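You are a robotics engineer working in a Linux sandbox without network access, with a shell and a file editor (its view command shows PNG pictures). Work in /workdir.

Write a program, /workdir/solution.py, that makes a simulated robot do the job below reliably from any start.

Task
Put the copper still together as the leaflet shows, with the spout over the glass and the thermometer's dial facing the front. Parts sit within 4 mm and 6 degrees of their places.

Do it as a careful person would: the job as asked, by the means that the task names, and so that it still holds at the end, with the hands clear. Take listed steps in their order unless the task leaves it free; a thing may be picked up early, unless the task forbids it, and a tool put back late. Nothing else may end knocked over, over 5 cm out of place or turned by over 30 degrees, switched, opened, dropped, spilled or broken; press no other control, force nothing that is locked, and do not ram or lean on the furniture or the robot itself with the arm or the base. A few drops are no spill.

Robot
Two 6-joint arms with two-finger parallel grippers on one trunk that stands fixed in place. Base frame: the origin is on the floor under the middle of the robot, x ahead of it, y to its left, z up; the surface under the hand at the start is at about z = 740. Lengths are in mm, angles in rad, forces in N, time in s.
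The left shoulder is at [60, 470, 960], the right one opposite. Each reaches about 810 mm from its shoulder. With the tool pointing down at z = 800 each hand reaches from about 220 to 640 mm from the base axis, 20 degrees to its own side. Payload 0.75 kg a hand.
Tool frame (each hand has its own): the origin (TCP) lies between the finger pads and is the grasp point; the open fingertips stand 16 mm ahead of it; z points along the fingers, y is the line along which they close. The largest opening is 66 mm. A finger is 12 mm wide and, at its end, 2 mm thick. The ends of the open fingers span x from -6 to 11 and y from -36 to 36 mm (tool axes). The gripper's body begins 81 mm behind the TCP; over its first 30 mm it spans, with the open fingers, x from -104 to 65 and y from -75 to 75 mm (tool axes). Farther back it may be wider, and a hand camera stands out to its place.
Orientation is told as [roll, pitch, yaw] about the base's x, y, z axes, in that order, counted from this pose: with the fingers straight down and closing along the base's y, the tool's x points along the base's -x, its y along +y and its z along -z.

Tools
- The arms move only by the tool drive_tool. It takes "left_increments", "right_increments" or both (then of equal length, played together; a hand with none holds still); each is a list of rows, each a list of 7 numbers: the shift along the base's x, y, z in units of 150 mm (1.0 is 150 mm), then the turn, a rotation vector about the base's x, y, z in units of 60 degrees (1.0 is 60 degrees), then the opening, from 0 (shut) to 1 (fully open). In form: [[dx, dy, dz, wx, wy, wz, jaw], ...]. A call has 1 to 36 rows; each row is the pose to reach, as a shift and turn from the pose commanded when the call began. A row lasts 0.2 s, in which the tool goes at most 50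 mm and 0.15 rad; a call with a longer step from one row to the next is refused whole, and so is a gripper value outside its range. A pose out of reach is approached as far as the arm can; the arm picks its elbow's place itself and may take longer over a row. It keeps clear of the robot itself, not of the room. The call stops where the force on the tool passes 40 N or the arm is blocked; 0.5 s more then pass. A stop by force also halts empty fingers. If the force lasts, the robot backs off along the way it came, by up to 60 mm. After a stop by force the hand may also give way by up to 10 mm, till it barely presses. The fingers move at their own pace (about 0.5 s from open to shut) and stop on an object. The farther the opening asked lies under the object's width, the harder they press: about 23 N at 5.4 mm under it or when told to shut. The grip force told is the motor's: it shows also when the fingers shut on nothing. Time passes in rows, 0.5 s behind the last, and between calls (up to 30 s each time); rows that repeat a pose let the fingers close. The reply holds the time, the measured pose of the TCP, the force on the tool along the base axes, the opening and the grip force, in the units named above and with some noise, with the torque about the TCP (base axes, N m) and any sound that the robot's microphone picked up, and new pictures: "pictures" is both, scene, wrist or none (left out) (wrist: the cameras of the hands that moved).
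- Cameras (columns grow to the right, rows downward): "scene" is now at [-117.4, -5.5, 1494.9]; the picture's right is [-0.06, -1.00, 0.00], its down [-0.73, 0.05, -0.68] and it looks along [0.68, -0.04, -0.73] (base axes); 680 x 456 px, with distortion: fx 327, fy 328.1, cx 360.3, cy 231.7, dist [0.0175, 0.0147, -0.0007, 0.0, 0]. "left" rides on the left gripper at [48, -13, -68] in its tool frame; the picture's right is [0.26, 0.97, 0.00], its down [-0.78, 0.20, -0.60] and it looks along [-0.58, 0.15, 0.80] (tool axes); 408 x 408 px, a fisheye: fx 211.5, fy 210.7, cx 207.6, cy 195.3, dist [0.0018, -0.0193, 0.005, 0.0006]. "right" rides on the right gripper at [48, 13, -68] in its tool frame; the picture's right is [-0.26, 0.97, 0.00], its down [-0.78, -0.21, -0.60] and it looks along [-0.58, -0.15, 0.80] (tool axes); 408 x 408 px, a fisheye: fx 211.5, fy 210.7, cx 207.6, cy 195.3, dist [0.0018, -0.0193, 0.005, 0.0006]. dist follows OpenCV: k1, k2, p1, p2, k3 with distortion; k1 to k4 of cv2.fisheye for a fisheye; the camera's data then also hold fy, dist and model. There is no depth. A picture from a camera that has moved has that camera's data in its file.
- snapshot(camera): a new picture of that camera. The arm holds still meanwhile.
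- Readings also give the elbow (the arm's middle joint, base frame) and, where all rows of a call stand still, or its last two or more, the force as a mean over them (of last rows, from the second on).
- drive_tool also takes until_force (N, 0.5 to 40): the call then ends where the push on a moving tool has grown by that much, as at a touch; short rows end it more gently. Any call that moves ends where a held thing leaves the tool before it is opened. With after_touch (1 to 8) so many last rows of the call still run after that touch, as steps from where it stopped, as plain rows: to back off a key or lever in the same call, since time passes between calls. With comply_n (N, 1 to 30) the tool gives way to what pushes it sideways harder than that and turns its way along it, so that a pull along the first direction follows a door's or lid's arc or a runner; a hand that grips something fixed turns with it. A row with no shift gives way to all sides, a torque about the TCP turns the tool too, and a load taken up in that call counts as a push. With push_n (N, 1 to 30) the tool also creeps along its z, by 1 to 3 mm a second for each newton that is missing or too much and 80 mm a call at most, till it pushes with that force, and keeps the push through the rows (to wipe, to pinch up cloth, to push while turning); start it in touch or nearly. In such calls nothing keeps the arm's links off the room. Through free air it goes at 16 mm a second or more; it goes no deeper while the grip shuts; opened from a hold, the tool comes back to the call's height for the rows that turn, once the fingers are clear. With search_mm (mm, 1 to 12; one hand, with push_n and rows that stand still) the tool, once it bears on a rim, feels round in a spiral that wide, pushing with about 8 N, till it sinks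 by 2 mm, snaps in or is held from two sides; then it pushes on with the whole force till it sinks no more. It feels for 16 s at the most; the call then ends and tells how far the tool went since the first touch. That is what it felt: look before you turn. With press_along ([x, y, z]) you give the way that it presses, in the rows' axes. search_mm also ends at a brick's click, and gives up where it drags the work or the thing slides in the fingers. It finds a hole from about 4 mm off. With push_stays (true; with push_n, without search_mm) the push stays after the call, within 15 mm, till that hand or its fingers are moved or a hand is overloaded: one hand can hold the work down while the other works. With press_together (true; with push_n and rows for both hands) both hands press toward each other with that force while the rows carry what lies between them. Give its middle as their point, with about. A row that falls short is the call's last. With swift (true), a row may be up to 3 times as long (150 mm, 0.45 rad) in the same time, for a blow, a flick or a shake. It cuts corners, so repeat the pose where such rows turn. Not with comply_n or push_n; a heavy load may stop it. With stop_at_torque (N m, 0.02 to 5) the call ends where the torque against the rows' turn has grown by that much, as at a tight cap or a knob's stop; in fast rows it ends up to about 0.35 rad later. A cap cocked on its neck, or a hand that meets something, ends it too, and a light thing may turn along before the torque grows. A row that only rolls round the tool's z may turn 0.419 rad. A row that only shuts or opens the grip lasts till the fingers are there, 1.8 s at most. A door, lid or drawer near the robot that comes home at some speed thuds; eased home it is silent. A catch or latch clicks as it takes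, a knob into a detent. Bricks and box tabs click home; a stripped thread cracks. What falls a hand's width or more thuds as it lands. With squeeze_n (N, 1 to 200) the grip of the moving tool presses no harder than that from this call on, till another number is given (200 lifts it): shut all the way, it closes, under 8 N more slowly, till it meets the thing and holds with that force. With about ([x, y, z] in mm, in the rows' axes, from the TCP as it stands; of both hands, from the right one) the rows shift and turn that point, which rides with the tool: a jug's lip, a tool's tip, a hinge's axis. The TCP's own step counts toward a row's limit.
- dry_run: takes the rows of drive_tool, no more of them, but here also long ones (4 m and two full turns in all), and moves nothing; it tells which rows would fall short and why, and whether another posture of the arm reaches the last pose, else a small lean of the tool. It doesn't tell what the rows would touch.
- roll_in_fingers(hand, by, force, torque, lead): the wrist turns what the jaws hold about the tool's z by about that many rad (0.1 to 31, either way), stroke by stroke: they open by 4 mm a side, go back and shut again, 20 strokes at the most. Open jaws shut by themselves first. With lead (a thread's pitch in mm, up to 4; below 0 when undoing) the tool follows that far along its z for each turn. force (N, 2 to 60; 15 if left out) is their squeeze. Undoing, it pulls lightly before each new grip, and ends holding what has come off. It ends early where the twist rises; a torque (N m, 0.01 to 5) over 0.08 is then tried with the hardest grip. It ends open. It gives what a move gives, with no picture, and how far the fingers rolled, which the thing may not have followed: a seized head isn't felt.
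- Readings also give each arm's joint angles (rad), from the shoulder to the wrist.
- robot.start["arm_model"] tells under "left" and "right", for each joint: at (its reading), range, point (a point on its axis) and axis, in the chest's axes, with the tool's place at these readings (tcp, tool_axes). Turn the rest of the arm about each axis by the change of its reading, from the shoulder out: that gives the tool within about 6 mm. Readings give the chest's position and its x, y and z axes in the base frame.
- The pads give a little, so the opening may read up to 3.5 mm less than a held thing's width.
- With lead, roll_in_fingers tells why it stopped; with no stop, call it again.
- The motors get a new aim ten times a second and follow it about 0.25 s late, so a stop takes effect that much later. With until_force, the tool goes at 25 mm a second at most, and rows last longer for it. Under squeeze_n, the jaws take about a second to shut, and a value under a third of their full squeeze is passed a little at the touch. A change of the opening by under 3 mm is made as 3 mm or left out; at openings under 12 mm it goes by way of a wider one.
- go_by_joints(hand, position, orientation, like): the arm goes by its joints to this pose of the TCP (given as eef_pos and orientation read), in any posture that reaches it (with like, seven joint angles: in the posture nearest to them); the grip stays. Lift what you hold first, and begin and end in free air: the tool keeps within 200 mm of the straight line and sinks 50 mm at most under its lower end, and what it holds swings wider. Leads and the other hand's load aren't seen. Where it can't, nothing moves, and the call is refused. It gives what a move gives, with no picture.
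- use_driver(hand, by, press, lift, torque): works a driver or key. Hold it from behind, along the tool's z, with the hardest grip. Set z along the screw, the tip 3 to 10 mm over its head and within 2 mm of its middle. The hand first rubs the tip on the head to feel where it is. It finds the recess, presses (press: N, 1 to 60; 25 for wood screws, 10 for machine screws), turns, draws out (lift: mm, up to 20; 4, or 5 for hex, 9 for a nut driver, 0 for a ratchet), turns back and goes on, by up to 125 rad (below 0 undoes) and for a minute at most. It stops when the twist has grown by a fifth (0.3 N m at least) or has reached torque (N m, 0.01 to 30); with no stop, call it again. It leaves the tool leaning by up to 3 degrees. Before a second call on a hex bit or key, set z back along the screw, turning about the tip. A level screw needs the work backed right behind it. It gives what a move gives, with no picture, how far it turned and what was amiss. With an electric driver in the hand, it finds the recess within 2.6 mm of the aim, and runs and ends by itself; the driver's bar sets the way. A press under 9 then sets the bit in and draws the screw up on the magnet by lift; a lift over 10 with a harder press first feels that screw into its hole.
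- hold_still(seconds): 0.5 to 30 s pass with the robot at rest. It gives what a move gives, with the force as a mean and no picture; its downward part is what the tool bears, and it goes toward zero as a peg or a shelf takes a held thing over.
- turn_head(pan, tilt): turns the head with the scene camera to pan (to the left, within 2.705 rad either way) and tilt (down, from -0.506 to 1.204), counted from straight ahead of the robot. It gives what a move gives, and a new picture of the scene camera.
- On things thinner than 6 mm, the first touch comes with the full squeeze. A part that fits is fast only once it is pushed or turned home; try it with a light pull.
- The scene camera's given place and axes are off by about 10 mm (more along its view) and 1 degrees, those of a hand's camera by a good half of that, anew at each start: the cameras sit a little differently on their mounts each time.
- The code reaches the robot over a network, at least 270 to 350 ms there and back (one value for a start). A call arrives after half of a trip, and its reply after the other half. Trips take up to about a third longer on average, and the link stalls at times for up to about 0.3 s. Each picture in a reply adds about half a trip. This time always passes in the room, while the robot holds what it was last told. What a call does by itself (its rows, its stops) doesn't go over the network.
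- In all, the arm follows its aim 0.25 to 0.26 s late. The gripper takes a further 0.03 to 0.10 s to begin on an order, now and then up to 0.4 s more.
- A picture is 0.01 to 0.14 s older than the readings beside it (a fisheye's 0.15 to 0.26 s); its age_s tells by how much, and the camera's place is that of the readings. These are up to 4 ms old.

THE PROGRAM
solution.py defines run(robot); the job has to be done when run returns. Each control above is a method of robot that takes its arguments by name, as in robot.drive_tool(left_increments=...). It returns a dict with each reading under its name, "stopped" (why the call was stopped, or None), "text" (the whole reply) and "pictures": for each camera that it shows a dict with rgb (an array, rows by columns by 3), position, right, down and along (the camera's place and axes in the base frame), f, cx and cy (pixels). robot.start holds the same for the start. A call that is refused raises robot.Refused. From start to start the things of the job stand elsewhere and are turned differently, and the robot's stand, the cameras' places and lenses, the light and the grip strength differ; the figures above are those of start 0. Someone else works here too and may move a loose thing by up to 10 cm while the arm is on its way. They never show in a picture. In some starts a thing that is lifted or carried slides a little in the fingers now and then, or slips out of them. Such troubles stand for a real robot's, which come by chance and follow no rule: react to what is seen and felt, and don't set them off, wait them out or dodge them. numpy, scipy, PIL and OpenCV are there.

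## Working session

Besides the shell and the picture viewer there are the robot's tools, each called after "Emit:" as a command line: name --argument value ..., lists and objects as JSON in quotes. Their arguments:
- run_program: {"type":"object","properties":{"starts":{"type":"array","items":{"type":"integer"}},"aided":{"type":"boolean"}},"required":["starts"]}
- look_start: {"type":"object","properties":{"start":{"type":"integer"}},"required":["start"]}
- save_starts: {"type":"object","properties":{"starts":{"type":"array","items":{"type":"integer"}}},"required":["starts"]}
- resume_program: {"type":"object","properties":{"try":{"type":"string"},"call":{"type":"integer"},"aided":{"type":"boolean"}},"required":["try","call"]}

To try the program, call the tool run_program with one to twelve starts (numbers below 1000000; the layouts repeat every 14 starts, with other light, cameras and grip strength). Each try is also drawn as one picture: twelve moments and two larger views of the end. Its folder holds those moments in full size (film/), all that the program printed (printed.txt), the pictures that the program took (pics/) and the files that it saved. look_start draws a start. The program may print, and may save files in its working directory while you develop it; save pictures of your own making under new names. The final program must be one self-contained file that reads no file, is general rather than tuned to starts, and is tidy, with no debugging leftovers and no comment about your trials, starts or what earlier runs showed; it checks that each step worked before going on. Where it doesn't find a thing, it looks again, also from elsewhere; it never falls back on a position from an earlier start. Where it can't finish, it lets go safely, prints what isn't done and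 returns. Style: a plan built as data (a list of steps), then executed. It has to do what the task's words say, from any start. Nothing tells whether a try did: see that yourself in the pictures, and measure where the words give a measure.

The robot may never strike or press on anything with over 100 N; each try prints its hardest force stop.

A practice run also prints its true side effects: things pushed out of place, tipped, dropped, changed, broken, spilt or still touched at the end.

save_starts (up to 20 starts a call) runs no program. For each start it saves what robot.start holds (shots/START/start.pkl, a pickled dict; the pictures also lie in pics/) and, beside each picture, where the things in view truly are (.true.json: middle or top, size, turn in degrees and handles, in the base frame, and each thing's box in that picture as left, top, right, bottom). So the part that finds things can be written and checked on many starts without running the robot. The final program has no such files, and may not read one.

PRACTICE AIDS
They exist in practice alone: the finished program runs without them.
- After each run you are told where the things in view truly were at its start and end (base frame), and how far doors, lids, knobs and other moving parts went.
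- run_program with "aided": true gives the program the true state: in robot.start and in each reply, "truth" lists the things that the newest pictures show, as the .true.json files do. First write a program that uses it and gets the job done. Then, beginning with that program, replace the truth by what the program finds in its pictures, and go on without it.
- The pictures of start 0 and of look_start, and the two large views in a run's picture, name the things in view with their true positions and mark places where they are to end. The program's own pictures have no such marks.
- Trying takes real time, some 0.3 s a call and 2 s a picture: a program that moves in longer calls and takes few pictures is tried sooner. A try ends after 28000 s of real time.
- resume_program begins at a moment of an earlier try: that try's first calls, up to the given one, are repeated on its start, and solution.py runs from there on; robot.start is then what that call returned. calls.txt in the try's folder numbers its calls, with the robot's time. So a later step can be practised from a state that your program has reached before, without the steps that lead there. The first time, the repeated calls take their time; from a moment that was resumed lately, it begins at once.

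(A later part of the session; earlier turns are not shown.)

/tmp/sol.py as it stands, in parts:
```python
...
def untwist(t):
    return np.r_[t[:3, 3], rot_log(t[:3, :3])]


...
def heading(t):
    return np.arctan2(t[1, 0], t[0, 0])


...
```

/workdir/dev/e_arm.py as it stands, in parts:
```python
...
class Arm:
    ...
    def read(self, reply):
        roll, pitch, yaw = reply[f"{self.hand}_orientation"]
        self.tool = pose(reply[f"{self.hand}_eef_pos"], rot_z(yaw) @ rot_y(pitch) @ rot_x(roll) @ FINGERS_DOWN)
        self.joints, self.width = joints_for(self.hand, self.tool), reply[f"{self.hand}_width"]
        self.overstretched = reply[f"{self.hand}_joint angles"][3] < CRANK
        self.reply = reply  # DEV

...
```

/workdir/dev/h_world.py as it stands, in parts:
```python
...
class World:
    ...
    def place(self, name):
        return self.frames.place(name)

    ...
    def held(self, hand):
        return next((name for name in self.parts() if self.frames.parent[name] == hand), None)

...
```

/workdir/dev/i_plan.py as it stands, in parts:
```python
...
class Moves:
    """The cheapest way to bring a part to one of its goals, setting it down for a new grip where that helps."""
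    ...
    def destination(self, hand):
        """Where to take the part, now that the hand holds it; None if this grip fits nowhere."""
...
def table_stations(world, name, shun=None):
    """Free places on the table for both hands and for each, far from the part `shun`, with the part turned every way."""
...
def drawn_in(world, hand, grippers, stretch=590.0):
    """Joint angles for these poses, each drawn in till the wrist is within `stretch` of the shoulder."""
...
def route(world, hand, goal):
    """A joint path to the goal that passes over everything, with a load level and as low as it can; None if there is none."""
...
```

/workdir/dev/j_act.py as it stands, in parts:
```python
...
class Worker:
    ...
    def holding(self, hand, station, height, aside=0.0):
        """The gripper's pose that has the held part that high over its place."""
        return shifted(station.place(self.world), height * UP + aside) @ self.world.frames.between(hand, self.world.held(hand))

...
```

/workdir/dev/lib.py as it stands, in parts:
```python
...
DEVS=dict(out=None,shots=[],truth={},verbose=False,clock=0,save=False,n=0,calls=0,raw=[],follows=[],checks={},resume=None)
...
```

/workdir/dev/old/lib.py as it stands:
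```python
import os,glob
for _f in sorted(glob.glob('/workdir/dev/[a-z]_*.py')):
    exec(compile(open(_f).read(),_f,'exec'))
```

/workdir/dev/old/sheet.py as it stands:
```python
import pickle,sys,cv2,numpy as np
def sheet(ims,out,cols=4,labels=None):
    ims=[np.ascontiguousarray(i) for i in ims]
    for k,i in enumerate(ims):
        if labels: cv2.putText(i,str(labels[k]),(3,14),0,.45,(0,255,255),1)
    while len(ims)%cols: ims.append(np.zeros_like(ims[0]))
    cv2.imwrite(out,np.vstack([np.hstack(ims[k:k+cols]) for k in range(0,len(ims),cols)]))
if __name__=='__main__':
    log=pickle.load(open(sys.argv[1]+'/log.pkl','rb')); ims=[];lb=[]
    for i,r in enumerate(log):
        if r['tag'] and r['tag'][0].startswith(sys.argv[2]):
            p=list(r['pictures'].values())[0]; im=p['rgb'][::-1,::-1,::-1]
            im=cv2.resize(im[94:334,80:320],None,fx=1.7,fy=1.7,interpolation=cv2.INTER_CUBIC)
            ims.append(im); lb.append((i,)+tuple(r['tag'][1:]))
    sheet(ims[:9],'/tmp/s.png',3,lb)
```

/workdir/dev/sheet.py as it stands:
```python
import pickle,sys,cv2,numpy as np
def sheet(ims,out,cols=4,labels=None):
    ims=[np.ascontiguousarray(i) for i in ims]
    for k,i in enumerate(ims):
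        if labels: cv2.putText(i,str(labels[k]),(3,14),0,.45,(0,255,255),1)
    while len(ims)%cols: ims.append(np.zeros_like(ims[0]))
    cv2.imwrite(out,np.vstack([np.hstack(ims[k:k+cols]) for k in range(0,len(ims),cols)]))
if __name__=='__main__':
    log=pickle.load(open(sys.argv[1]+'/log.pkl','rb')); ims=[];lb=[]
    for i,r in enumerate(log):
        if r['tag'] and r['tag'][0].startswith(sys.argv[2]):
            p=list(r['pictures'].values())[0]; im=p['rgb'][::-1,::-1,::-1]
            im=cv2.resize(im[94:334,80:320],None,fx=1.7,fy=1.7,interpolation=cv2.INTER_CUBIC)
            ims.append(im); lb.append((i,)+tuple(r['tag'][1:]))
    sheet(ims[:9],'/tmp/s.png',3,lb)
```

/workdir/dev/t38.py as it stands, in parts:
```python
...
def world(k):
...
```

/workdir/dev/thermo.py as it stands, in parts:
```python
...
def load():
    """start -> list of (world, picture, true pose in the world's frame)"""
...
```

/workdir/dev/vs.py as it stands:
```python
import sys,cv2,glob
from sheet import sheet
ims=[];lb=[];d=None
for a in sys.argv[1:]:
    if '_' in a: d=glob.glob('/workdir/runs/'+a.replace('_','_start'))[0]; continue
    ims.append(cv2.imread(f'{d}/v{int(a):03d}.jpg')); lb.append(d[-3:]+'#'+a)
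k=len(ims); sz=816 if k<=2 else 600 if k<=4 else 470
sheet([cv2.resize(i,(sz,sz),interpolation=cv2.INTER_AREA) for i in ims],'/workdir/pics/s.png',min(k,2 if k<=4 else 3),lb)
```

```bash
cd /workdir/dev; cat > t48.py <<'E'
# why no route
from lib import *
import sys,lib
DEVS['out']=sys.stdout
wk=pickle.load(open('../runs/'+sys.argv[1],'rb'))[0]; w=wk.world
hand=next(h for h in HANDS if w.held(h)); name=w.held(hand); step=next(s for s in PLAN if getattr(s,'name',0)==name)
st=Moves(w,name,step.goals,lambda:table_stations(w,name)).destination(hand)
g=wk.holding(hand,st,st.entry+HOVER); goal=np.clip(drawn_in(w,hand,g),JOINT_LOW,JOINT_HIGH)
np.set_printoptions(precision=2); print(w.arms[hand].joints,goal,w.place(hand)[:3,3],g[:3,3]); np.set_printoptions(precision=0)
def tr(frame,ev,arg):
    if frame.f_code.co_name!='route': return
    def loc(frame,ev,arg):
        if ev=='return':
            L=frame.f_locals; print('level',L['level']);print('need',L['need']);print('wanted',L['wanted']);print('top room',L['room'][:,-1]);print('last',L['room'][-1],L['heights'][-1])
            k=np.argmax(L['need']); print(k,L['room'][k],L['beyond'][k]*1,L['heights'][k]); np.set_printoptions(precision=2); print(L['joints'][k,::3]); print(L['line'][k])
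        return loc
    return loc
sys.settrace(tr); print(route(w,hand,goal) is None)
E
python t48.py 022_start84/c129.pkl; python t48.py 022_start86/c171.pkl
```

```text
[-0.41  1.03  0.81 -0.4   0.76  0.77] [-0.7   0.89  1.11 -0.65  0.81  1.3 ] [675.79 150.66 827.3 ] [492.64   1.64 822.79]
level [827. 826. 826. 825. 824. 824. 823. 823. 823. 823. 823. 823. 823.]
need [ 827.  894.  934.  974. 1094. 1114. 1114. 1093. 1093. 1093. 1113. 1113. 1103.]
wanted [15. 21. 27. 29. 29. 29. 29. 29. 29. 29. 29. 29. 25.]
top room [45. 45. 45. 45. 45. 45. 45. 45. 45. 45. 45. 45. 45.]
last [26. 20. 19. 17. 16. 18. 17. 18. 10.  2.  0.  1.  9. 19. 40. 45. 45. 45. 45.] [ 823.  843.  863.  883.  903.  923.  943.  963.  983. 1003. 1023. 1043. 1063. 1083. 1103. 1123. 1143. 1163. 1183.]
5 [-6. -6. -2. -1. -1. -1. -1.  0.  1.  4. 10. 13. 14. 25. 44. 45. 45. 45. 45.] [0 0 0 0 0 0 0 0 0 0 0 0 0 0 0 0 0 0 0] [ 834.  854.  874.  894.  914.  934.  954.  974.  994. 1014. 1034. 1054. 1074. 1094. 1114. 1134. 1154. 1174. 1194.]
[[-0.53  0.95  0.94 -0.52  0.78  1.  ]
 [-0.53  0.88  0.88 -0.45  0.9   0.9 ]
 [-0.53  0.84  0.75 -0.39  1.05  0.8 ]
 [-0.53  0.78  0.66 -0.36  1.18  0.73]
 [-0.53  0.67  0.66 -0.34  1.28  0.68]
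 [-0.53  0.55  0.66 -0.33  1.39  0.63]
 [-0.53  0.42  0.67 -0.32  1.51  0.58]]
[-0.53  0.98  0.93 -0.51  0.78  0.99]
True
[0.1  0.6  1.61 0.32 1.46 0.51] [0.6  0.94 0.9  0.2  0.79 2.76] [ 419.75 -371.67  829.24] [598.99 -68.82 840.81]
level [829. 826. 823. 821. 818. 816. 814. 813. 811. 810. 809. 808. 808. 807. 807. 808. 808. 809. 810. 811. 813. 815. 817. 819. 821. 824. 827. 830. 833. 837. 841.]
need [ 829.  831.  871.  911.  911.  911.  931.  931.  931.  931.  931.  931.  991.  991.  991. 1011. 1011. 1011. 1011. 1011. 1011. 1011.  991.  991.  991.  971.  971.  951.  951.  931.  941.]
wanted [29. 29. 29. 29. 29. 29. 29. 29. 29. 29. 29. 29. 29. 29. 29. 29. 29. 29. 29. 29. 29. 29. 29. 29. 29. 24. 19. 14.  9.  4. -1.]
top room [45. 45. 45. 45. 45. 45. 45. 45. 45. 45. 45. 45. 45. 45. 45. 45. 45. 45. 45. 45. 45. 45. 45. 45. 45. 45. 45. 45. 45. 45. 45.]
last [-0. -5. -4. -0. -5. 10. 23. 31. 39. 45. 45. 45. 45. 45. 45. 45. 45. 45. 45.] [ 841.  861.  881.  901.  921.  941.  961.  981. 1001. 1021. 1041. 1061. 1081. 1101. 1121. 1141. 1161. 1181. 1201.]
15 [28. 29. 26. 24. 21. 17. 19. 20. 28. 38. 45. 45. 45. 45. 45. 45. 45. 45. 45.] [0 0 0 0 0 0 0 0 0 0 0 0 0 0 0 0 0 0 0] [ 831.  851.  871.  891.  911.  931.  951.  971.  991. 1011. 1031. 1051. 1071. 1091. 1111. 1131. 1151. 1171. 1191.]
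[[0.23 0.76 1.31 0.64 1.17 1.34]
 [0.23 0.67 1.26 0.6  1.28 1.43]
 [0.23 0.6  1.16 0.58 1.42 1.52]
 [0.23 0.58 1.   0.57 1.57 1.62]
 [0.23 0.61 0.74 0.57 1.76 1.74]
 [0.23 0.54 0.66 0.59 1.89 1.83]
 [0.23 0.41 0.66 0.62 2.   1.91]]
[0.35 0.77 1.25 0.26 1.13 1.63]
True
```

```bash
cd /workdir/dev; python vs.py 022_85 2 3 4 8 9 14; grep -c "LEFT!\|RIGH!" ../runs/02[12]*/out.txt
```

```text
../runs/021_start71/out.txt:0
../runs/021_start74/out.txt:0
../runs/021_start76/out.txt:0
../runs/021_start77/out.txt:0
../runs/021_start78/out.txt:0
../runs/021_start80/out.txt:0
../runs/021_start81/out.txt:0
../runs/021_start83/out.txt:0
../runs/022_start84/out.txt:0
../runs/022_start85/out.txt:47
../runs/022_start86/out.txt:0
../runs/022_start87/out.txt:0
../runs/022_start88/out.txt:0
../runs/022_start89/out.txt:0
../runs/022_start90/out.txt:0
../runs/022_start91/out.txt:0
../runs/022_start92/out.txt:1
../runs/022_start93/out.txt:0
```

View /workdir/pics/s.png

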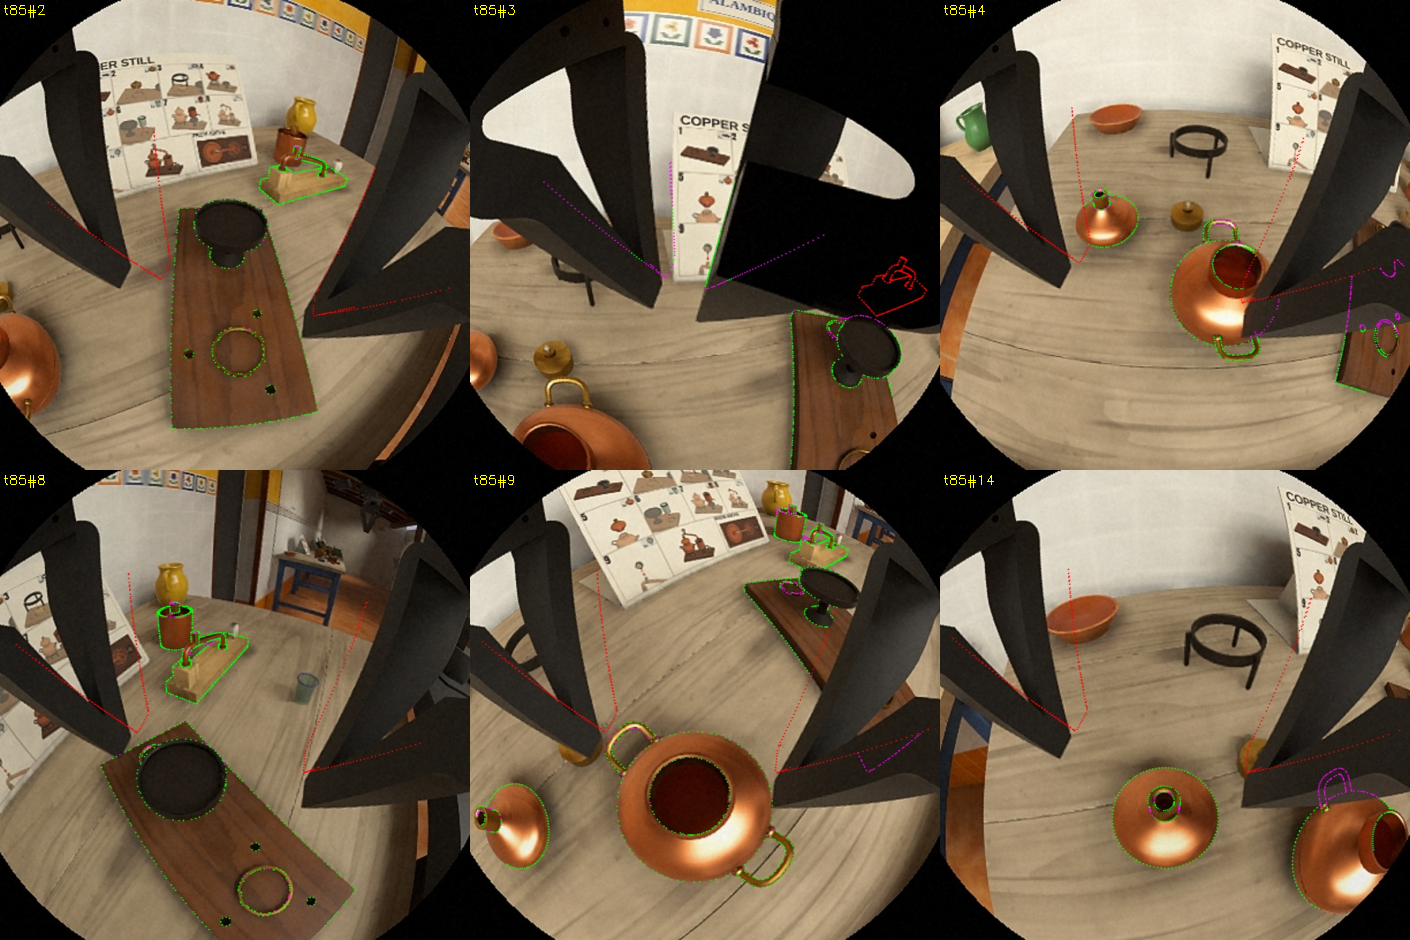

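```bash
cd /workdir/dev; cat > t49.py <<'E'
from lib import *
for r in sorted(glob.glob('../runs/02[12]*')):
    f=sorted(glob.glob(r+'/c*.pkl'))[1]; w=pickle.load(open(f,'rb'))[0].world
    P=w.place('leaflet') if 'leaflet' in w.trust else np.eye(4)
    print(r[8:],P[:3,3],'yaw %.0f'%(heading(P)/DEG),open(r+'/out.txt').read().split('leaf ')[1][:8],'mounts',*[untwist(pickle.load(open(sorted(glob.glob(r+'/c*.pkl'))[-1],'rb'))[0].world.frames.own[h+' camera'])/(1,1,1,DEG,DEG,DEG) for h in HANDS])
L=pickle.load(open('layouts.pkl','rb'))
print([(t['centre'],t['yaw']) for l in L for t in l.values() if 'leaflet' in t['name']])
E
python t49.py; sed -n 108,135p g_find.py
```

```text
021_start71 [762.4 -11.8 740. ] yaw -1 0.63/0.8 mounts [ 2.6  4.2 -5.3 -0.4  0.7  0. ] [ 0.9  3.4  1.  -0.2 -0.5  0.7]
021_start74 [789.2 -60.8 740. ] yaw 5 0.55/2.1 mounts [ 4.7 -1.2 -5.5 -0.1  0.9 -0.4] [-0.7  5.  -5.6 -0.2 -0.3  0. ]
021_start76 [ 723.3 -108.9  740. ] yaw -2 0.55/0.8 mounts [-0.9  2.3 -8.7  0.5  0.  -0.4] [-6.7  1.8 10.  -0.3  0.1  0.2]
021_start77 [798.7  36.2 740. ] yaw 4 0.53/1.5 mounts [3.3 0.1 9.  0.5 0.4 0.6] [-0.4 -3.1 -5.7  0.3  0.1  0.5]
021_start78 [741.2  -3.6 740. ] yaw 0 0.49/0.4 mounts [-1.7  4.9 -8.9  0.5  0.3  0.7] [-4.6 -1.8  2.8  0.1  0.3  0.3]
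021_start80 [758.8 -99.4 740. ] yaw -2 0.55/0.6 mounts [ 0.2 -1.   6.7  0.1  0.7  0. ] [ 3.8  0.6  5.  -0.3  0.2 -0.1]
021_start81 [743.3 -36.8 740. ] yaw 4 0.53/0.6 mounts [ 2.8 -1.2 -5.   0.5  0.3  0.3] [-0.3 -0.5 -3.4  0.2 -0.3  0.3]
021_start83 [764.5 -24.4 740. ] yaw -1 0.48/1.6 mounts [ 0.3 -0.1 -5.3  0.3  0.6 -0.2] [-0.8  1.7 -1.2 -0.  -0.5 -0.5]
022_start84 [ 730.9 -131.   740. ] yaw -175 0.51/1.3 mounts [-3.9  5.2  4.8 -0.   0.8 -0.5] [ 4.9  0.   6.6 -0.7 -0.3  0.6]
022_start85 [759.2  -0.4 740. ] yaw 1 0.59/0.3 mounts [-2.8 -3.   5.9  0.3 -0.3 -0.4] [-4.3 -0.5  8.8  0.6 -0.5  0. ]
022_start86 [ 769.1 -112.8  740. ] yaw -176 0.56/2.0 mounts [  6.6   3.1 -11.9   0.7   0.4  -0.2] [-0.2  0.  -2.9  0.  -0.3 -0. ]
022_start87 [707.2  36.8 740. ] yaw -2 0.59/1.6 mounts [ 2.1  1.1  2.3 -0.1  0.3 -0.2] [ 0.2 -0.3  4.1 -0.1 -0.4 -0. ]
022_start88 [783.9 -64.9 740. ] yaw 5 0.58/2.0 mounts [-2.8 -0.7  5.7  0.2  1.3  0.1] [-1.1  2.5 -6.1  0.2 -0.   0.4]
022_start89 [762.8  97.1 740. ] yaw 0 0.50/1.4 mounts [ 4.   4.4  3.8 -0.7  0.6 -0.7] [ 1.5 -4.4  1.2 -0.2 -0.3  0.7]
022_start90 [723.6 -98.8 740. ] yaw -2 0.54/2.7 mounts [10.9  2.7  3.  -0.3  0.6 -0.2] [-6.8  4.8 -3.7  0.2 -0.2 -0. ]
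022_start91 [803.9  45.  740. ] yaw 4 0.53/0.7 mounts [ 1.7  0.1  7.9 -0.6  0.6 -0.7] [ 1.  -1.9 -8.7 -0.2 -0.2  0. ]
022_start92 [756.7  21.5 740. ] yaw -0 0.49/3.7 mounts [-0.7 -2.4 -2.9  0.   0.3 -0. ] [ 1.1 -1.7 10.4  0.4 -0.3 -0.4]
022_start93 [733.1 -14.8 740. ] yaw -1 0.63/0.7 mounts [ -2.1   1.5 -11.5   0.9   0.4   0.1] [ 2.2  4.2 10.4 -0.4 -0.8  0.6]
[]

    def slide(self, place, reach):
        """The best score and pose within about `reach` mm of a pose."""
        cells, paint = self.chart.stamp(self.part, place)
        steps = GRID_STEPS * round(reach / self.chart.cell / 4 + 0.49)
        some = slice(None, None, len(cells) // 400 + 1 if reach else 1)
        at = np.clip(cells[some] + steps[:None if reach else 1, None], 0, np.array(self.chart.open.shape) - 1)
        scores = self.odds[paint[some], at[..., 0], at[..., 1]].mean(1) * len(cells) * self.chart.cell ** 2
        return scores.max(), shifted(place, (*steps[np.argmax(scores)] * self.chart.cell, 0))

    def candidates(self, rests, count, refuted):
        """Scores and poses, the best first, from the likeliest few spots."""
        odds, found = np.clip(self.odds[np.unique(self.part.paint)].max(0), -0.1, 3), []
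        heat = self.chart.blurred(odds, 0.45 * self.radius) - 0.8 * self.chart.blurred(odds, 1.2 * self.radius)
        for spot, rest in itertools.product(self.chart.spots(heat, self.radius, count, refuted), rests):
            places = [swivelled(rest, turn) for turn in self.part.turns(rest, 12)]
            places = [shifted(place, (*(spot - carry(place, self.part.shape.centre)[:2]), 0)) for place in places]
            found += peaks([self.slide(self.slide(place, self.radius / 2)[1], self.chart.cell) for place in places])
        return sorted(found, key=lambda trial: -trial[0])

    def spins(self, place):
        """The best scores and poses when the part is turned on its spot."""
        return peaks([self.slide(swivelled(place, turn), 0) for turn in self.part.turns(place, 12)])


def peaks(trials):
    scores = np.array([score for score, _ in trials])
    tops = np.flatnonzero((scores >= np.roll(scores, 1)) & (scores >= np.roll(scores, -1)))
```

```bash
cd /workdir/dev; awk '/STEP.*put the head/{f=1} f' ../runs/022_start85/out.txt | head -60 | sed -e 's/hold [0-9./~]* //; s/base [0-9./~]* //; s/LEFT! [0-9./]* //' | grep -v "check\|approach" | cut -c1-150
```

```text
STEP c161 t434 put the head in its place unsure: []
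  plan head: left cost 1.3 (direct 1.3) width 21 swivel 0 tilt 8
   #68 c164 l head 0.79/0.8 pipe 0.43/0.2 head [-1.9 14.1 -0.1] yaw -0.0 tilt 0.1/0
   #69 c166 l head 0.77/0.9 pipe 0.55/0.3 head [-1.9 14.1 -0.1] yaw -0.0 tilt 0.0/0
   #70 c168 l head 0.67/0.6 pipe 0.50/0.1 head [-1.9 14.1 -0.1] yaw 0.0 tilt 0.0/0
    closed: width 0.0 of 21, grip off [-0.6 -0.   1.7  0.4 -0.1 -0.1]
HITCH the fingers missed the head
STEP c171 t458 put the head in its place unsure: ['head']
   #71 c174 l HEAD! 0.03/0.5 pipe 0.38/0.7 head [-19.9  43.1  -0.1] yaw -0.0 tilt 0.0/0
    confirm head: seen True moved 34.6 0.1 settled True [-1.  14.1 -0. ] yaw -0.0 tilt 0.1/0
   #72 c176 l head 0.83/0.8 head [-1.1 14.1 -0. ] yaw 0.0 tilt 0.0/0
    confirm head: seen True moved 0.1 0.1 settled True [-1.1 14.1 -0. ] yaw 0.0 tilt 0.0/0
  plan head: left cost 1.3 (direct 1.3) width 21 swivel 0 tilt 8
   #73 c179 l head 0.77/0.5 head [-1.  14.1 -0. ] yaw -0.0 tilt 0.0/0
   #74 c181 l head 0.63/0.8 head [-1.  14.1 -0. ] yaw -0.0 tilt 0.0/0
   #75 c183 l head 0.44/0.7 head [-0.9 14.1 -0. ] yaw -0.0 tilt 0.1/0
    closed: width 0.0 of 21, grip off [-0.9  0.   2.  -0.  -0.1 -0.3]
HITCH the fingers missed the head
STEP c186 t492 put the head in its place unsure: ['head']
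      jump head 0.11 0.7 -> 0.70 [-6.8  4.8  0.1  0.4  0.7  0. ]
   #76 c189 l head 0.70/2.0 head [-0.  13.5  0. ] yaw -0.0 tilt 0.9/0
    confirm head: seen True moved 61.6 179.3 settled True [  0.5  13.5 -16.9] yaw -0.5 tilt 179.4/0
   #77 c191 l head 0.82/0.3 head [  0.3  13.7 -17.2] yaw 108.5 tilt 179.9/0
    confirm head: seen True moved 0.3 0.5 settled True [  0.3  13.7 -17.2] yaw 108.5 tilt 179.9/0
  plan head: left cost inf (direct inf) width 21 swivel 0 tilt 180
HITCH no hand can move the head
STEP c191 t509 put the head in its place unsure: ['head']
   #78 c193 l head 0.83/0.3 head [  0.3  13.6 -17.1] yaw 174.1 tilt 179.8/0
    confirm head: seen True moved 0.1 0.1 settled True [  0.3  13.6 -17.1] yaw 174.1 tilt 179.8/0
  plan head: left cost inf (direct inf) width 21 swivel 0 tilt 180
HITCH no hand can move the head
STEP c193 t520 put the head in its place unsure: ['head']
   #79 c195 l head 0.85/0.3 head [  0.3  13.6 -17.1] yaw -50.0 tilt 179.9/0
    confirm head: seen True moved 0.1 0.2 settled True [  0.3  13.6 -17.1] yaw -50.0 tilt 179.9/0
  plan head: left cost inf (direct inf) width 21 swivel 0 tilt 180
HITCH no hand can move the head
STEP c195 t531 put the head in its place unsure: ['head']
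   #80 c197 l head 0.84/0.2 head [  0.3  13.6 -17.1] yaw -47.2 tilt 179.8/0
    confirm head: seen True moved 0.0 0.0 settled True [  0.3  13.6 -17.1] yaw -47.2 tilt 179.8/0
  plan head: left cost inf (direct inf) width 21 swivel 0 tilt 180
HITCH no hand can move the head
STEP c197 t542 put the head in its place unsure: ['head']
   #81 c199 l head 0.81/0.1 head [  0.3  13.6 -17.1] yaw -85.2 tilt 179.8/0
    confirm head: seen True moved 0.0 0.1 settled True [  0.3  13.6 -17.1] yaw -85.2 tilt 179.8/0
  plan head: left cost inf (direct inf) width 21 swivel 0 tilt 180
HITCH no hand can move the head
STEP c199 t554 put the head in its place unsure: ['head']
```

```bash
cd /workdir/dev; for s in 87 88 89 90 91 92 93; do echo == $s $(grep -c "^STEP" ../runs/022_start$s/out.txt) steps; grep -E "^(HITCH|STOP|SOUND)|spin|jump|swing|plan twist" ../runs/022_start$s/out.txt | cut -c1-110; tail -11 ../runs/022_start$s/out.txt | grep -E "bucket|pipe|thermo|lean|END" | cut -c1-130; done
```

```text
== 87 15 steps
      spin bucket -0.9 -> 8.2 [-0.2  0.9  0.1  0.2  0.1 -4.4]
      jump thermometer 0.52 1.1 -> 0.72 [ 0.3 -0.   2.   0.5 -0.2  0.2]
  plan twist thermometer: left cost 5.7 width 33.4 from -90 to 0
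   #145 c358 r righ 0.85/0.6 pipe 0.87/0.7 base 0.70/0.3 pot 0.84/0.6v43 buck 0.84/0.2~v0 head 0.84/0.3 triv 0.42/0.1 ther 0.74/0.
  check bucket 1.4 0.1 mm tilt 0.1 turn -4.2 true [54.5 -1.3 72.5] yaw -4 tilt 0
  check pipe 0.7 0.3 mm tilt 0.9 turn -0.4 true [-17.1   0.5 164. ] yaw -1 tilt 0
  check thermometer 0.7 -0.2 mm tilt 1.1 turn -1.6 true [-57.2   0.4 280. ] yaw -1 tilt 0
  check lean apart 0.95 
END clock 938.5 real 1389 cpu 169
== 88 13 steps
      jump pot 0.33 2.5 -> 0.73 [ 0.6  0.6 -6.9  0.3 -0.5  0.1]
      jump head 0.19 0.4 -> 0.63 [ 0.6  0.2 -6.5 -0.6 -0.8  0. ]
      jump pipe 0.45 2.4 -> 0.71 [-0.2  1.9 -4.3  0.2  2.   0.4]
  plan twist thermometer: right cost 17.6 width 33.4 from 180 to 55
  plan twist thermometer: right cost 0.9 width 11.4 from 54 to 0
   #132 c329 l left 0.88/0.6 pipe 0.87/1.6 base 0.71/0.7 pot 0.75/0.4v34 hold 0.71/0.4 buck 0.80/0.6~v0 triv 0.64/0.3 head 0.74/0.
  check bucket 1.5 -0.1 mm tilt 0.7 turn -1.1 true [53.9  0.1 72.5] yaw -1 tilt 0
  check pipe 1.0 0.8 mm tilt 0.3 turn 0.1 true [-15.1   0.4 164. ] yaw -0 tilt 0
  check thermometer 1.4 -0.5 mm tilt 3.0 turn -1.6 true [-54.4   1.3 280. ] yaw -1 tilt 3
  check lean apart 1.33 
END clock 834.6 real 1268 cpu 135
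== 89 14 steps
      spin bucket -3.6 -> 6.3 [ -0.3   0.8   0.3  -0.1  -0.  -16.7]
      jump glass 0.47 2.6 -> 0.72 [-4.2  2.7 -1.1  2.8  4.9 -0. ]
HITCH the glass has slid in the fingers
      jump bucket 0.33 1.8 -> 0.63 [ 0.1  0.2 -7.9  0.1  0.1 -1.2]
      jump thermometer 0.51 2.1 -> 0.79 [-0.1  0.2 -4.2 -0.1  2.2 -0.4]
      jump thermometer 0.55 0.8 -> 0.81 [-0.3 -0.   2.5 -1.9 -0.   0.2]
  plan twist thermometer: right cost 0.4 width 11.4 from 0 to 0
  plan twist thermometer: right cost 0.4 width 11.4 from -1 to 0
   #120 c308 r righ 0.91/0.5 base 0.70/0.5 pipe 0.91/0.4 pot 0.70/0.6v33 buck 0.75/0.6v2 hold 0.91/0.2 head 0.74/0.3 triv 0.58/0.1
  check bucket 1.2 -0.0 mm tilt 0.2 turn -0.6 true [56.5  0.4 72.5] yaw -1 tilt 0
  check pipe 0.4 0.3 mm tilt 0.6 turn 0.8 true [-15.   0. 164.] yaw 0 tilt 0
  check thermometer 0.6 -0.1 mm tilt 1.2 turn -1.3 true [-55.   0. 280.] yaw -1 tilt 0
  check lean apart 0.48 
END clock 730.9 real 1042 cpu 92
== 90 15 steps
      jump thermometer 0.19 1.3 -> 0.71 [ 7.7 -2.2 11.2  8.  -0.7 -0.7]
      jump pot 0.50 2.7 -> 0.65 [ 0.1 -1.8 -1.6 -1.   0.2 -3.1]
      spin bucket -4.6 -> 10.3 [-0.1 -0.3  0.5  0.9  0.  -9.8]
HITCH the bucket has slid in the fingers
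  plan twist thermometer: right cost 0.4 width 11.4 from 29 to 0
  plan twist thermometer: right cost 0.4 width 11.4 from -0 to 0
   #134 c331 r righ 0.89/0.5 base 0.70/0.3 pipe 0.84/0.4 buck 0.77/0.5v5 pot 0.68/0.4v48 head 0.72/0.4 ther 0.71/0.6
  check bucket 0.9 0.3 mm tilt 0.2 turn 0.2 true [55.8  1.1 72.5] yaw -1 tilt 0
  check pipe 1.0 0.0 mm tilt 0.2 turn 2.1 true [-15.3  -0.3 164. ] yaw 2 tilt 0
  check thermometer 0.3 -0.4 mm tilt 0.6 turn -0.8 true [-55.1  -1.5 280. ] yaw 0 tilt 0
  check lean apart 0.20 
END clock 822.9 real 1167 cpu 125
== 91 12 steps
HITCH the burner isn't where it was
   #107 c277 l left 0.88/0.3 pipe 0.87/0.7 base 0.70/0.6 pot 0.83/0.3v46 buck 0.81/0.5v3 hold 0.71/0.4 triv 0.34/0.2~ head 0.77/0.
  check bucket 0.8 0.1 mm tilt 0.3 turn 0.3 true [56.1 -0.2 72.5] yaw -0 tilt 0
  check pipe 0.8 0.3 mm tilt 0.3 turn -0.6 true [-13.6   0.7 164. ] yaw -1 tilt 0
  check thermometer 0.5 -0.3 mm tilt 1.1 turn -0.8 true [-53.7   1.5 280. ] yaw -0 tilt 0
  check lean apart 0.52 
END clock 697.6 real 995 cpu 98
== 92 11 steps
      spin bucket -4.3 -> 3.8 [-0.4 -1.1  0.3 -0.2 -0.1 19.1]
      jump thermometer 0.40 1.1 -> 0.68 [-1.2  4.1  0.7 -0.7 -0.2  8.3]
   #99 c252 l left 0.79/0.4 base 0.73/0.2 pipe 0.86/0.4 buck 0.71/0.5v2 pot 0.42/0.5v14 hold 0.95/0.3 head 0.64/0.3 ther 0.81/0.9
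  check bucket 0.9 -0.0 mm tilt 0.2 turn -0.5 true [54.6 -0.4 72.5] yaw 0 tilt 0
  check pipe 1.2 0.6 mm tilt 0.1 turn -0.9 true [-16.1   1.4 164. ] yaw 0 tilt 0
  check thermometer 1.3 -0.4 mm tilt 2.7 turn 0.1 true [-56.1   3.  280. ] yaw 1 tilt 4
  check lean apart 1.33 
END clock 593.4 real 821 cpu 82
== 93 12 steps
      jump thermometer 0.22 0.3 -> 0.50 [-3.1 -3.3  1.1 11.7  0.  -6.4]
SOUND 289 ['heard: thud, thud']
   #139 c346 l left 0.87/0.3 pipe 0.87/0.3 base 0.77/0.7 pot 0.71/0.5v29 buck 0.73/0.5~v-1 hold 0.95/0.1 triv 0.56/0.2 head 0.78/0
  check bucket 0.4 0.0 mm tilt 0.3 turn 0.4 true [56.  -0.1 72.5] yaw -0 tilt 0
  check pipe 0.3 0.7 mm tilt 0.7 turn 0.0 true [-14.8   0.2 164. ] yaw -0 tilt 0
  check thermometer 0.9 -0.1 mm tilt 1.8 turn -0.5 true [-55.1  -0.3 280. ] yaw -1 tilt 2
  check lean apart 0.86 
END clock 1007.1 real 1413 cpu 218
```

```bash
cd /workdir/dev; grep -B22 -A26 "SOUND 289" ../runs/022_start93/out.txt | sed -e 's/hold [0-9./~]* //; s/base [0-9./~]* //; s/glas [0-9./~]* //; s/pot [0-9./~v-]* //; s/buck [0-9./~v-]* //' | grep -v "dial marks" | cut -c1-170; grep -B8 "HITCH" ../runs/022_start89/out.txt | cut -c1-170; grep -B5 "HITCH" ../runs/022_start90/out.txt | cut -c1-170
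```

```text
   #113 c277 r ther 0.69/0.4 pipe 0.82/1.7 head 0.74/1.2 thermometer [ 1.2 -3.9  1. ] yaw -2.7 tilt 6.7/14
    to -3.0 [0. 0. 0.] off [4.  0.2 2.8] [9.9, 7.6, 0.8] true [-56.7   2.9 283. ] yaw -28 tilt 14
   #114 c279 r ther 0.72/0.5 pipe 0.78/3.5 head 0.75/1.7 thermometer [ 0.2 -3.8 -0.6] yaw -2.3 tilt 3.4/22
    to -7.5 [0. 0. 0.] off [ 1.3 -1.2 -3.7] [7.2, 4.4, 1.4] true [-55.    1.9 279. ] yaw -28 tilt 22
   #115 c282 r ther 0.70/0.3 pipe 0.82/0.8 head 0.78/0.5 thermometer [ 0.5 -4.3 -0.2] yaw -3.9 tilt 1.6/25
    to -1.0 0.0 off [-0.1  0.7  0.7] [0.8, 0.0, -3.6] true [-55.1  -0.3 283. ] yaw -27 tilt 25
    ease 0.67 0.7 true [-55.1  -0.3 283. ] yaw -27 tilt 25
   #116 c284 r ther 0.70/0.4 pipe 0.84/3.6 head 0.77/0.8 thermometer [ 0.4 -3.7  0.2] yaw -2.8 tilt 1.4/25
    to -1.0 0.0 off [-0.6  0.3  3.2] [6.8, 6.3, 0.1] true [-55.    1.9 284. ] yaw -28 tilt 25
    ease 0.65 3.2 true [-55.    1.9 284. ] yaw -28 tilt 25
   #117 c286 r ther 0.72/0.4 pipe 0.87/1.7 head 0.80/0.4 thermometer [ 0.  -3.1 -0.4] yaw -2.7 tilt 4.3/24
    to -1.0 0.0 off [ 1.  -1.8 -2.9] [0.7, 1.2, 1.8] true [-55.4   3.2 279. ] yaw -28 tilt 24
    ease 2.09 -2.9 true [-55.4   3.2 279. ] yaw -28 tilt 24
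   #118 c288 r ther 0.65/0.5 pipe 0.82/2.8 head 0.78/0.8 thermometer [ 0.1 -3.1 -0.1] yaw -4.3 tilt 1.5/27
    to -1.0 0.0 off [-0.3 -0.4 -3.3] [-6.2, -4.2, -1.2] true [-54.6   0.5 279. ] yaw -26 tilt 27
    ease 0.52 -3.3 true [-54.6   0.5 279. ] yaw -26 tilt 27
SOUND 289 ['heard: thud, thud']
    opened true [-135.5 -167.5    6.5] yaw -157 tilt 90
   #119 c291 r righ 0.84/0.7 pipe 0.85/3.4 THER! 0.22/0.4 head 0.79/1.3 thermometer [   5.1 -185.1  267. ] yaw -53.1 tilt 3.1/90
    released true [-135.5 -167.5    6.5] yaw -157 tilt 90
STEP c291 t798 put the thermometer in its place unsure: ['thermometer']
   #120 c295 l left 0.92/0.3 pipe 0.85/1.0 triv 0.69/0.2 head 0.60/0.4 THER! 0.31/1.6 thermometer [   5.6 -184.   266.7] yaw -53.2 tilt 3.1/90
      poll 1 views 17/14 [ -11.7 -168.5  266.7] yaw -57.2 tilt 3.1/90
    confirm thermometer: seen True moved 22.5 10.5 settled False [ -11.8 -168.9  266.3] yaw -59.4 tilt 5.9/90
   #121 c297 l left 0.84/0.3 pipe 0.86/0.7 TRIV! 0.03/0.1 head 0.70/0.5 THER! 0.22/1.6 thermometer [ -11.8 -168.9  266.3] yaw -59.4 tilt 5.9/90
      poll 2 views 8/8 [ -20.8 -165.9  266.3] yaw -59.4 tilt 5.9/90
    confirm thermometer: seen True moved 72.1 69.2 settled False [ -17.8 -103.8  267.1] yaw -37.9 tilt 66.1/90
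   #122 c301 r righ 0.82/0.4 pipe 0.64/1.3 THER! 0.14/1.1 head 0.90/0.1 thermometer [ -17.8 -103.9  267.1] yaw -37.9 tilt 66.1/90
      poll 3 views 60/57 [ 3.9 -2.4  0.1] yaw -4.0 tilt 90.0/90
    confirm thermometer: seen True moved 289.7 56.7 settled False [ 3.8 -3.1 -0.4] yaw -3.3 tilt 91.4/90
   #123 c304 l left 0.87/0.5 PIPE! 0.25/0.7 triv 0.57/0.4 head 0.48/0.4 ther 0.71/1.1 BURN! 0.13/0.0 thermometer [ 3.6 -3.  -0.5] yaw -1.4 tilt 90.4/90
      poll 4 views 90/74 [ 4.5 -2.2  0.1] yaw -4.0 tilt 90.0/90
    confirm thermometer: seen True moved 0.4 3.8 settled True [ 3.6 -3.  -0.5] yaw -1.4 tilt 90.4/90
  check thermometer 187.2 -254.1 mm tilt 90.2 turn -157.9 true [-135.5 -167.5    6.5] yaw -157 tilt 90
  plan thermometer: left cost 8.3 (direct 8.3) width 33.4 swivel 0 tilt 21
   #124 c307 l left 0.91/0.1 triv 0.53/0.6 ther 0.66/0.7 thermometer [ 3.6 -3.1 -0.6] yaw -0.8 tilt 91.1/90
    approach 28: off 49.8 mm 1.3 deg [  1.    2.3 -49.7]
   #125 c309 l left 0.93/0.2 ther 0.61/1.3 thermometer [ 3.8 -2.9 -0.5] yaw -0.0 tilt 91.5/90
    approach 0: off 27.7 mm 0.9 deg [ -1.1   0.8 -27.7]
    approach 0: off 27.1 mm 0.6 deg [  0.6  -1.4 -27. ]
   #59 c155 r righ 0.89/0.8 base 0.55/0.4~ buck 0.79/0.3v8 hold 0.87/0.4 glas 0.67/0.8 pipe 0.42/0.1~ pot 0.69/0.2v7 triv 0.67/0.4 head 0.86/0.4 glass [-0.6 -2.3  0.2] ya
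    approach 0: off 0.7 mm 0.6 deg [ 0.7  0.3 -0.2]
    closed: width 4.5 of 7.0, grip off [-0.5  0.   2.2 -0.1 -0.3  0. ]
   #60 c158 r glas 0.68/2.5 buck 0.81/0.5v0 hold 0.87/0.6 pipe 0.81/0.2 glass [-0.7 -2.5  0.5] yaw -0.0 tilt 1.6/2
  to base [131.3   0.   16.3] -160
      jump glass 0.47 2.6 -> 0.72 [-4.2  2.7 -1.1  2.8  4.9 -0. ]
   #61 c161 r glas 0.72/1.6 base 0.83/1.3 glass [-0.5 -0.5  0.4] yaw 0.0 tilt 5.0/4
HITCH the glass has slid in the fingers
    closed: width 21.8 of 21.2, grip off [-1.2  0.   0.9 -0.1 -0.  -0.1]
   #77 c190 r buck 0.68/0.9v8 base 0.68/0.3 pot 0.54/0.7~v-5 TRIV! 0.27/0.5 burn 0.70/0.4 bucket [-3.3  1.4  0.2] yaw 0.0 tilt 0.2/0
  to base [55.1  0.  72.6] 0
      spin bucket -4.6 -> 10.3 [-0.1 -0.3  0.5  0.9  0.  -9.8]
   #78 c192 r buck 0.73/0.6v10 base 0.81/0.7 pot 0.80/1.1v27 glas 0.83/0.3 bucket [-4.6  2.6  0.9] yaw 0.9 tilt 1.1/1
HITCH the bucket has slid in the fingers
```

```bash
cd /workdir/dev; grep -B45 "#113 c277" ../runs/022_start93/out.txt | sed -e 's/hold [0-9./~]* //; s/base [0-9./~]* //; s/glas [0-9./~]* //; s/pot [0-9./~v-]* //; s/buck [0-9./~v-]* //; s/head [0-9./~v-]* //' | grep -v "dial marks\|approach" | tail -26 | cut -c1-150; cat zo.py | head -30
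```

```text
   #102 c249 r pipe 0.61/0.3 pipe [ 2.  -4.8  1.6] yaw -0.5 tilt 0.4/1
    to 6 [0. 0. 0.] off [-0.7  0.2  3.2] [8.8, 13.7, 0.5] true [-17.    0.3 166. ] yaw -0 tilt 1
   #103 c251 r pipe 0.62/0.2 pipe [ 2.  -5.   0.9] yaw -0.4 tilt 0.3/1
    to -3.0 [0. 0. 0.] off [-0.5  0.4  1.5] [7.3, 12.2, 2.6] true [-17.    0.3 165. ] yaw -0 tilt 1
   #104 c253 r pipe 0.59/0.7 pipe [ 2.2 -4.1  0.6] yaw 0.5 tilt 0.7/0
    to -7.5 [0. 0. 0.] off [0.7 1.  1.1] [-7.7, -9.5, 7.1] true [-17.9   0.8 165. ] yaw -1 tilt 0
    opened true [-16.1  -0.2 164. ] yaw -0 tilt 0
   #105 c256 r righ 0.84/1.4 pipe 0.67/1.2 pipe [ 3.1 -4.8  0.5] yaw -0.4 tilt 0.3/0
    released true [-16.1  -0.2 164. ] yaw -0 tilt 0
  check thermometer 523.5 -253.7 mm tilt 89.8 turn 99.6 true [ 10.2 518.3   6.5] yaw 99 tilt 90
  check lean apart 523.06 
STEP c256 t714 put the thermometer in its place unsure: []
  check thermometer 523.5 -253.7 mm tilt 89.8 turn 99.6 true [ 10.2 518.3   6.5] yaw 99 tilt 90
  plan thermometer: right cost 9.7 (direct 9.7) width 33.4 swivel -14 tilt 40
   #106 c261 r righ 0.81/0.8 ther 0.59/0.3 thermometer [ 3. -6. -0.] yaw 0.1 tilt 90.0/90
   #107 c263 r righ 0.79/0.8 ther 0.69/0.6 thermometer [ 2.9 -6.   0. ] yaw 0.1 tilt 90.0/90
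   #108 c265 r righ 0.66/0.7 HOLD! 0.27/0.4 ther 0.77/1.0 thermometer [ 2.9 -6.   0. ] yaw -0.1 tilt 90.0/90
    closed: width 32.8 of 33.4, grip off [ 1.5  0.   1.  -0.2 -0.  -0.1]
   #109 c268 r ther 0.71/1.0 thermometer [ 3.9 -6.1 -0.7] yaw -9.8 tilt 90.3/90
  to base [-55.   0. 280.] -30
   #110 c271 r ther 0.65/1.6 pipe 0.77/0.7 thermometer [ 1.  -5.2  0.9] yaw -3.2 tilt 1.0/13
   #111 c273 r ther 0.60/0.7 pipe 0.82/0.5 thermometer [ 1.5 -4.8  0.8] yaw -3.4 tilt 0.5/13
    to 19 [0. 0. 0.] off [ 2.5  0.2 19. ] [1.5, 1.0, 2.5] true [-59.4   2.1 299. ] yaw -27 tilt 13
   #112 c275 r ther 0.68/0.6 pipe 0.85/2.0 thermometer [ 1.3 -4.3  0.3] yaw -2.5 tilt 1.0/14
    to 7 [0. 0. 0.] off [2.3 2.2 7.5] [1.7, 2.1, 3.5] true [-59.1   0.7 288. ] yaw -28 tilt 14
   #113 c277 r ther 0.69/0.4 pipe 0.82/1.7 thermometer [ 1.2 -3.9  1. ] yaw -2.7 tilt 6.7/14
# zoom overlay: zo.py 017_49 name mm n n n  -> undistorted crop round the part (or a local point), raw + overlay
from lib import *
import sys
from sheet import sheet
DEVS['out']=open('/dev/null','w')
ims=[];lb=[];pt=None;size=390
for a in sys.argv[1:]:
    if '_' in a: d=glob.glob('/workdir/runs/'+a.replace('_','_start'))[0]; continue
    if a.isalpha(): name=a; mm=KIT[a].shape.radius*1.2; pt=KIT[a].shape.centre; continue
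    if a.endswith('mm'): mm=float(a[:-2]); continue
    if ',' in a: pt=np.array(eval(a),float); continue
    w,p=restore(f'{d}/w{int(a):03d}.pkl'); w.look(p.eye.split()[0]); cam=w.place(p.eye); T=w.place(name)
    c=carry(inverse(cam),carry(T,pt)); z=unit(c); x=unit(np.cross(z,cam[2,:3])) if abs(z@cam[2,:3])<.97 else unit(np.cross([0,1,0],z)); y=np.cross(z,x)
    v,u=np.mgrid[-mm:mm:size*1j,-mm:mm:size*1j]; px=p.project(c+u[...,None]*x+v[...,None]*y).astype(np.float32)
    im=np.ascontiguousarray(cv2.remap(p.rgb,px,None,cv2.INTER_CUBIC).clip(0,255).astype(np.uint8)[:,:,::-1])
    for n in w.parts():
        if n=='leaflet': continue
        e=Edges(p,cam,KIT[n].shape,w.place(n),w.bodies(p.eye),900); q=carry(inverse(cam),e.points); q=q*(np.linalg.norm(c)/(q@z))[:,None]-c
        for s in np.c_[q@x,q@y]: cv2.circle(im,tuple((((s+mm)/2/mm*(size-1))*8).round().astype(int)),6,(0,255,0) if n==name else (255,255,0),-1,cv2.LINE_AA,3)
    ims.append(im); lb.append(f'{d[-3:]}#{a} d{np.linalg.norm(c):.0f}')
sheet(ims,'/workdir/pics/s.png',3,lb)
```

```bash
cd /workdir/dev; python zo.py 022_93 thermometer 36mm 0,0,-10 108 109 110 111 112 113
```

```text
(no output)
```

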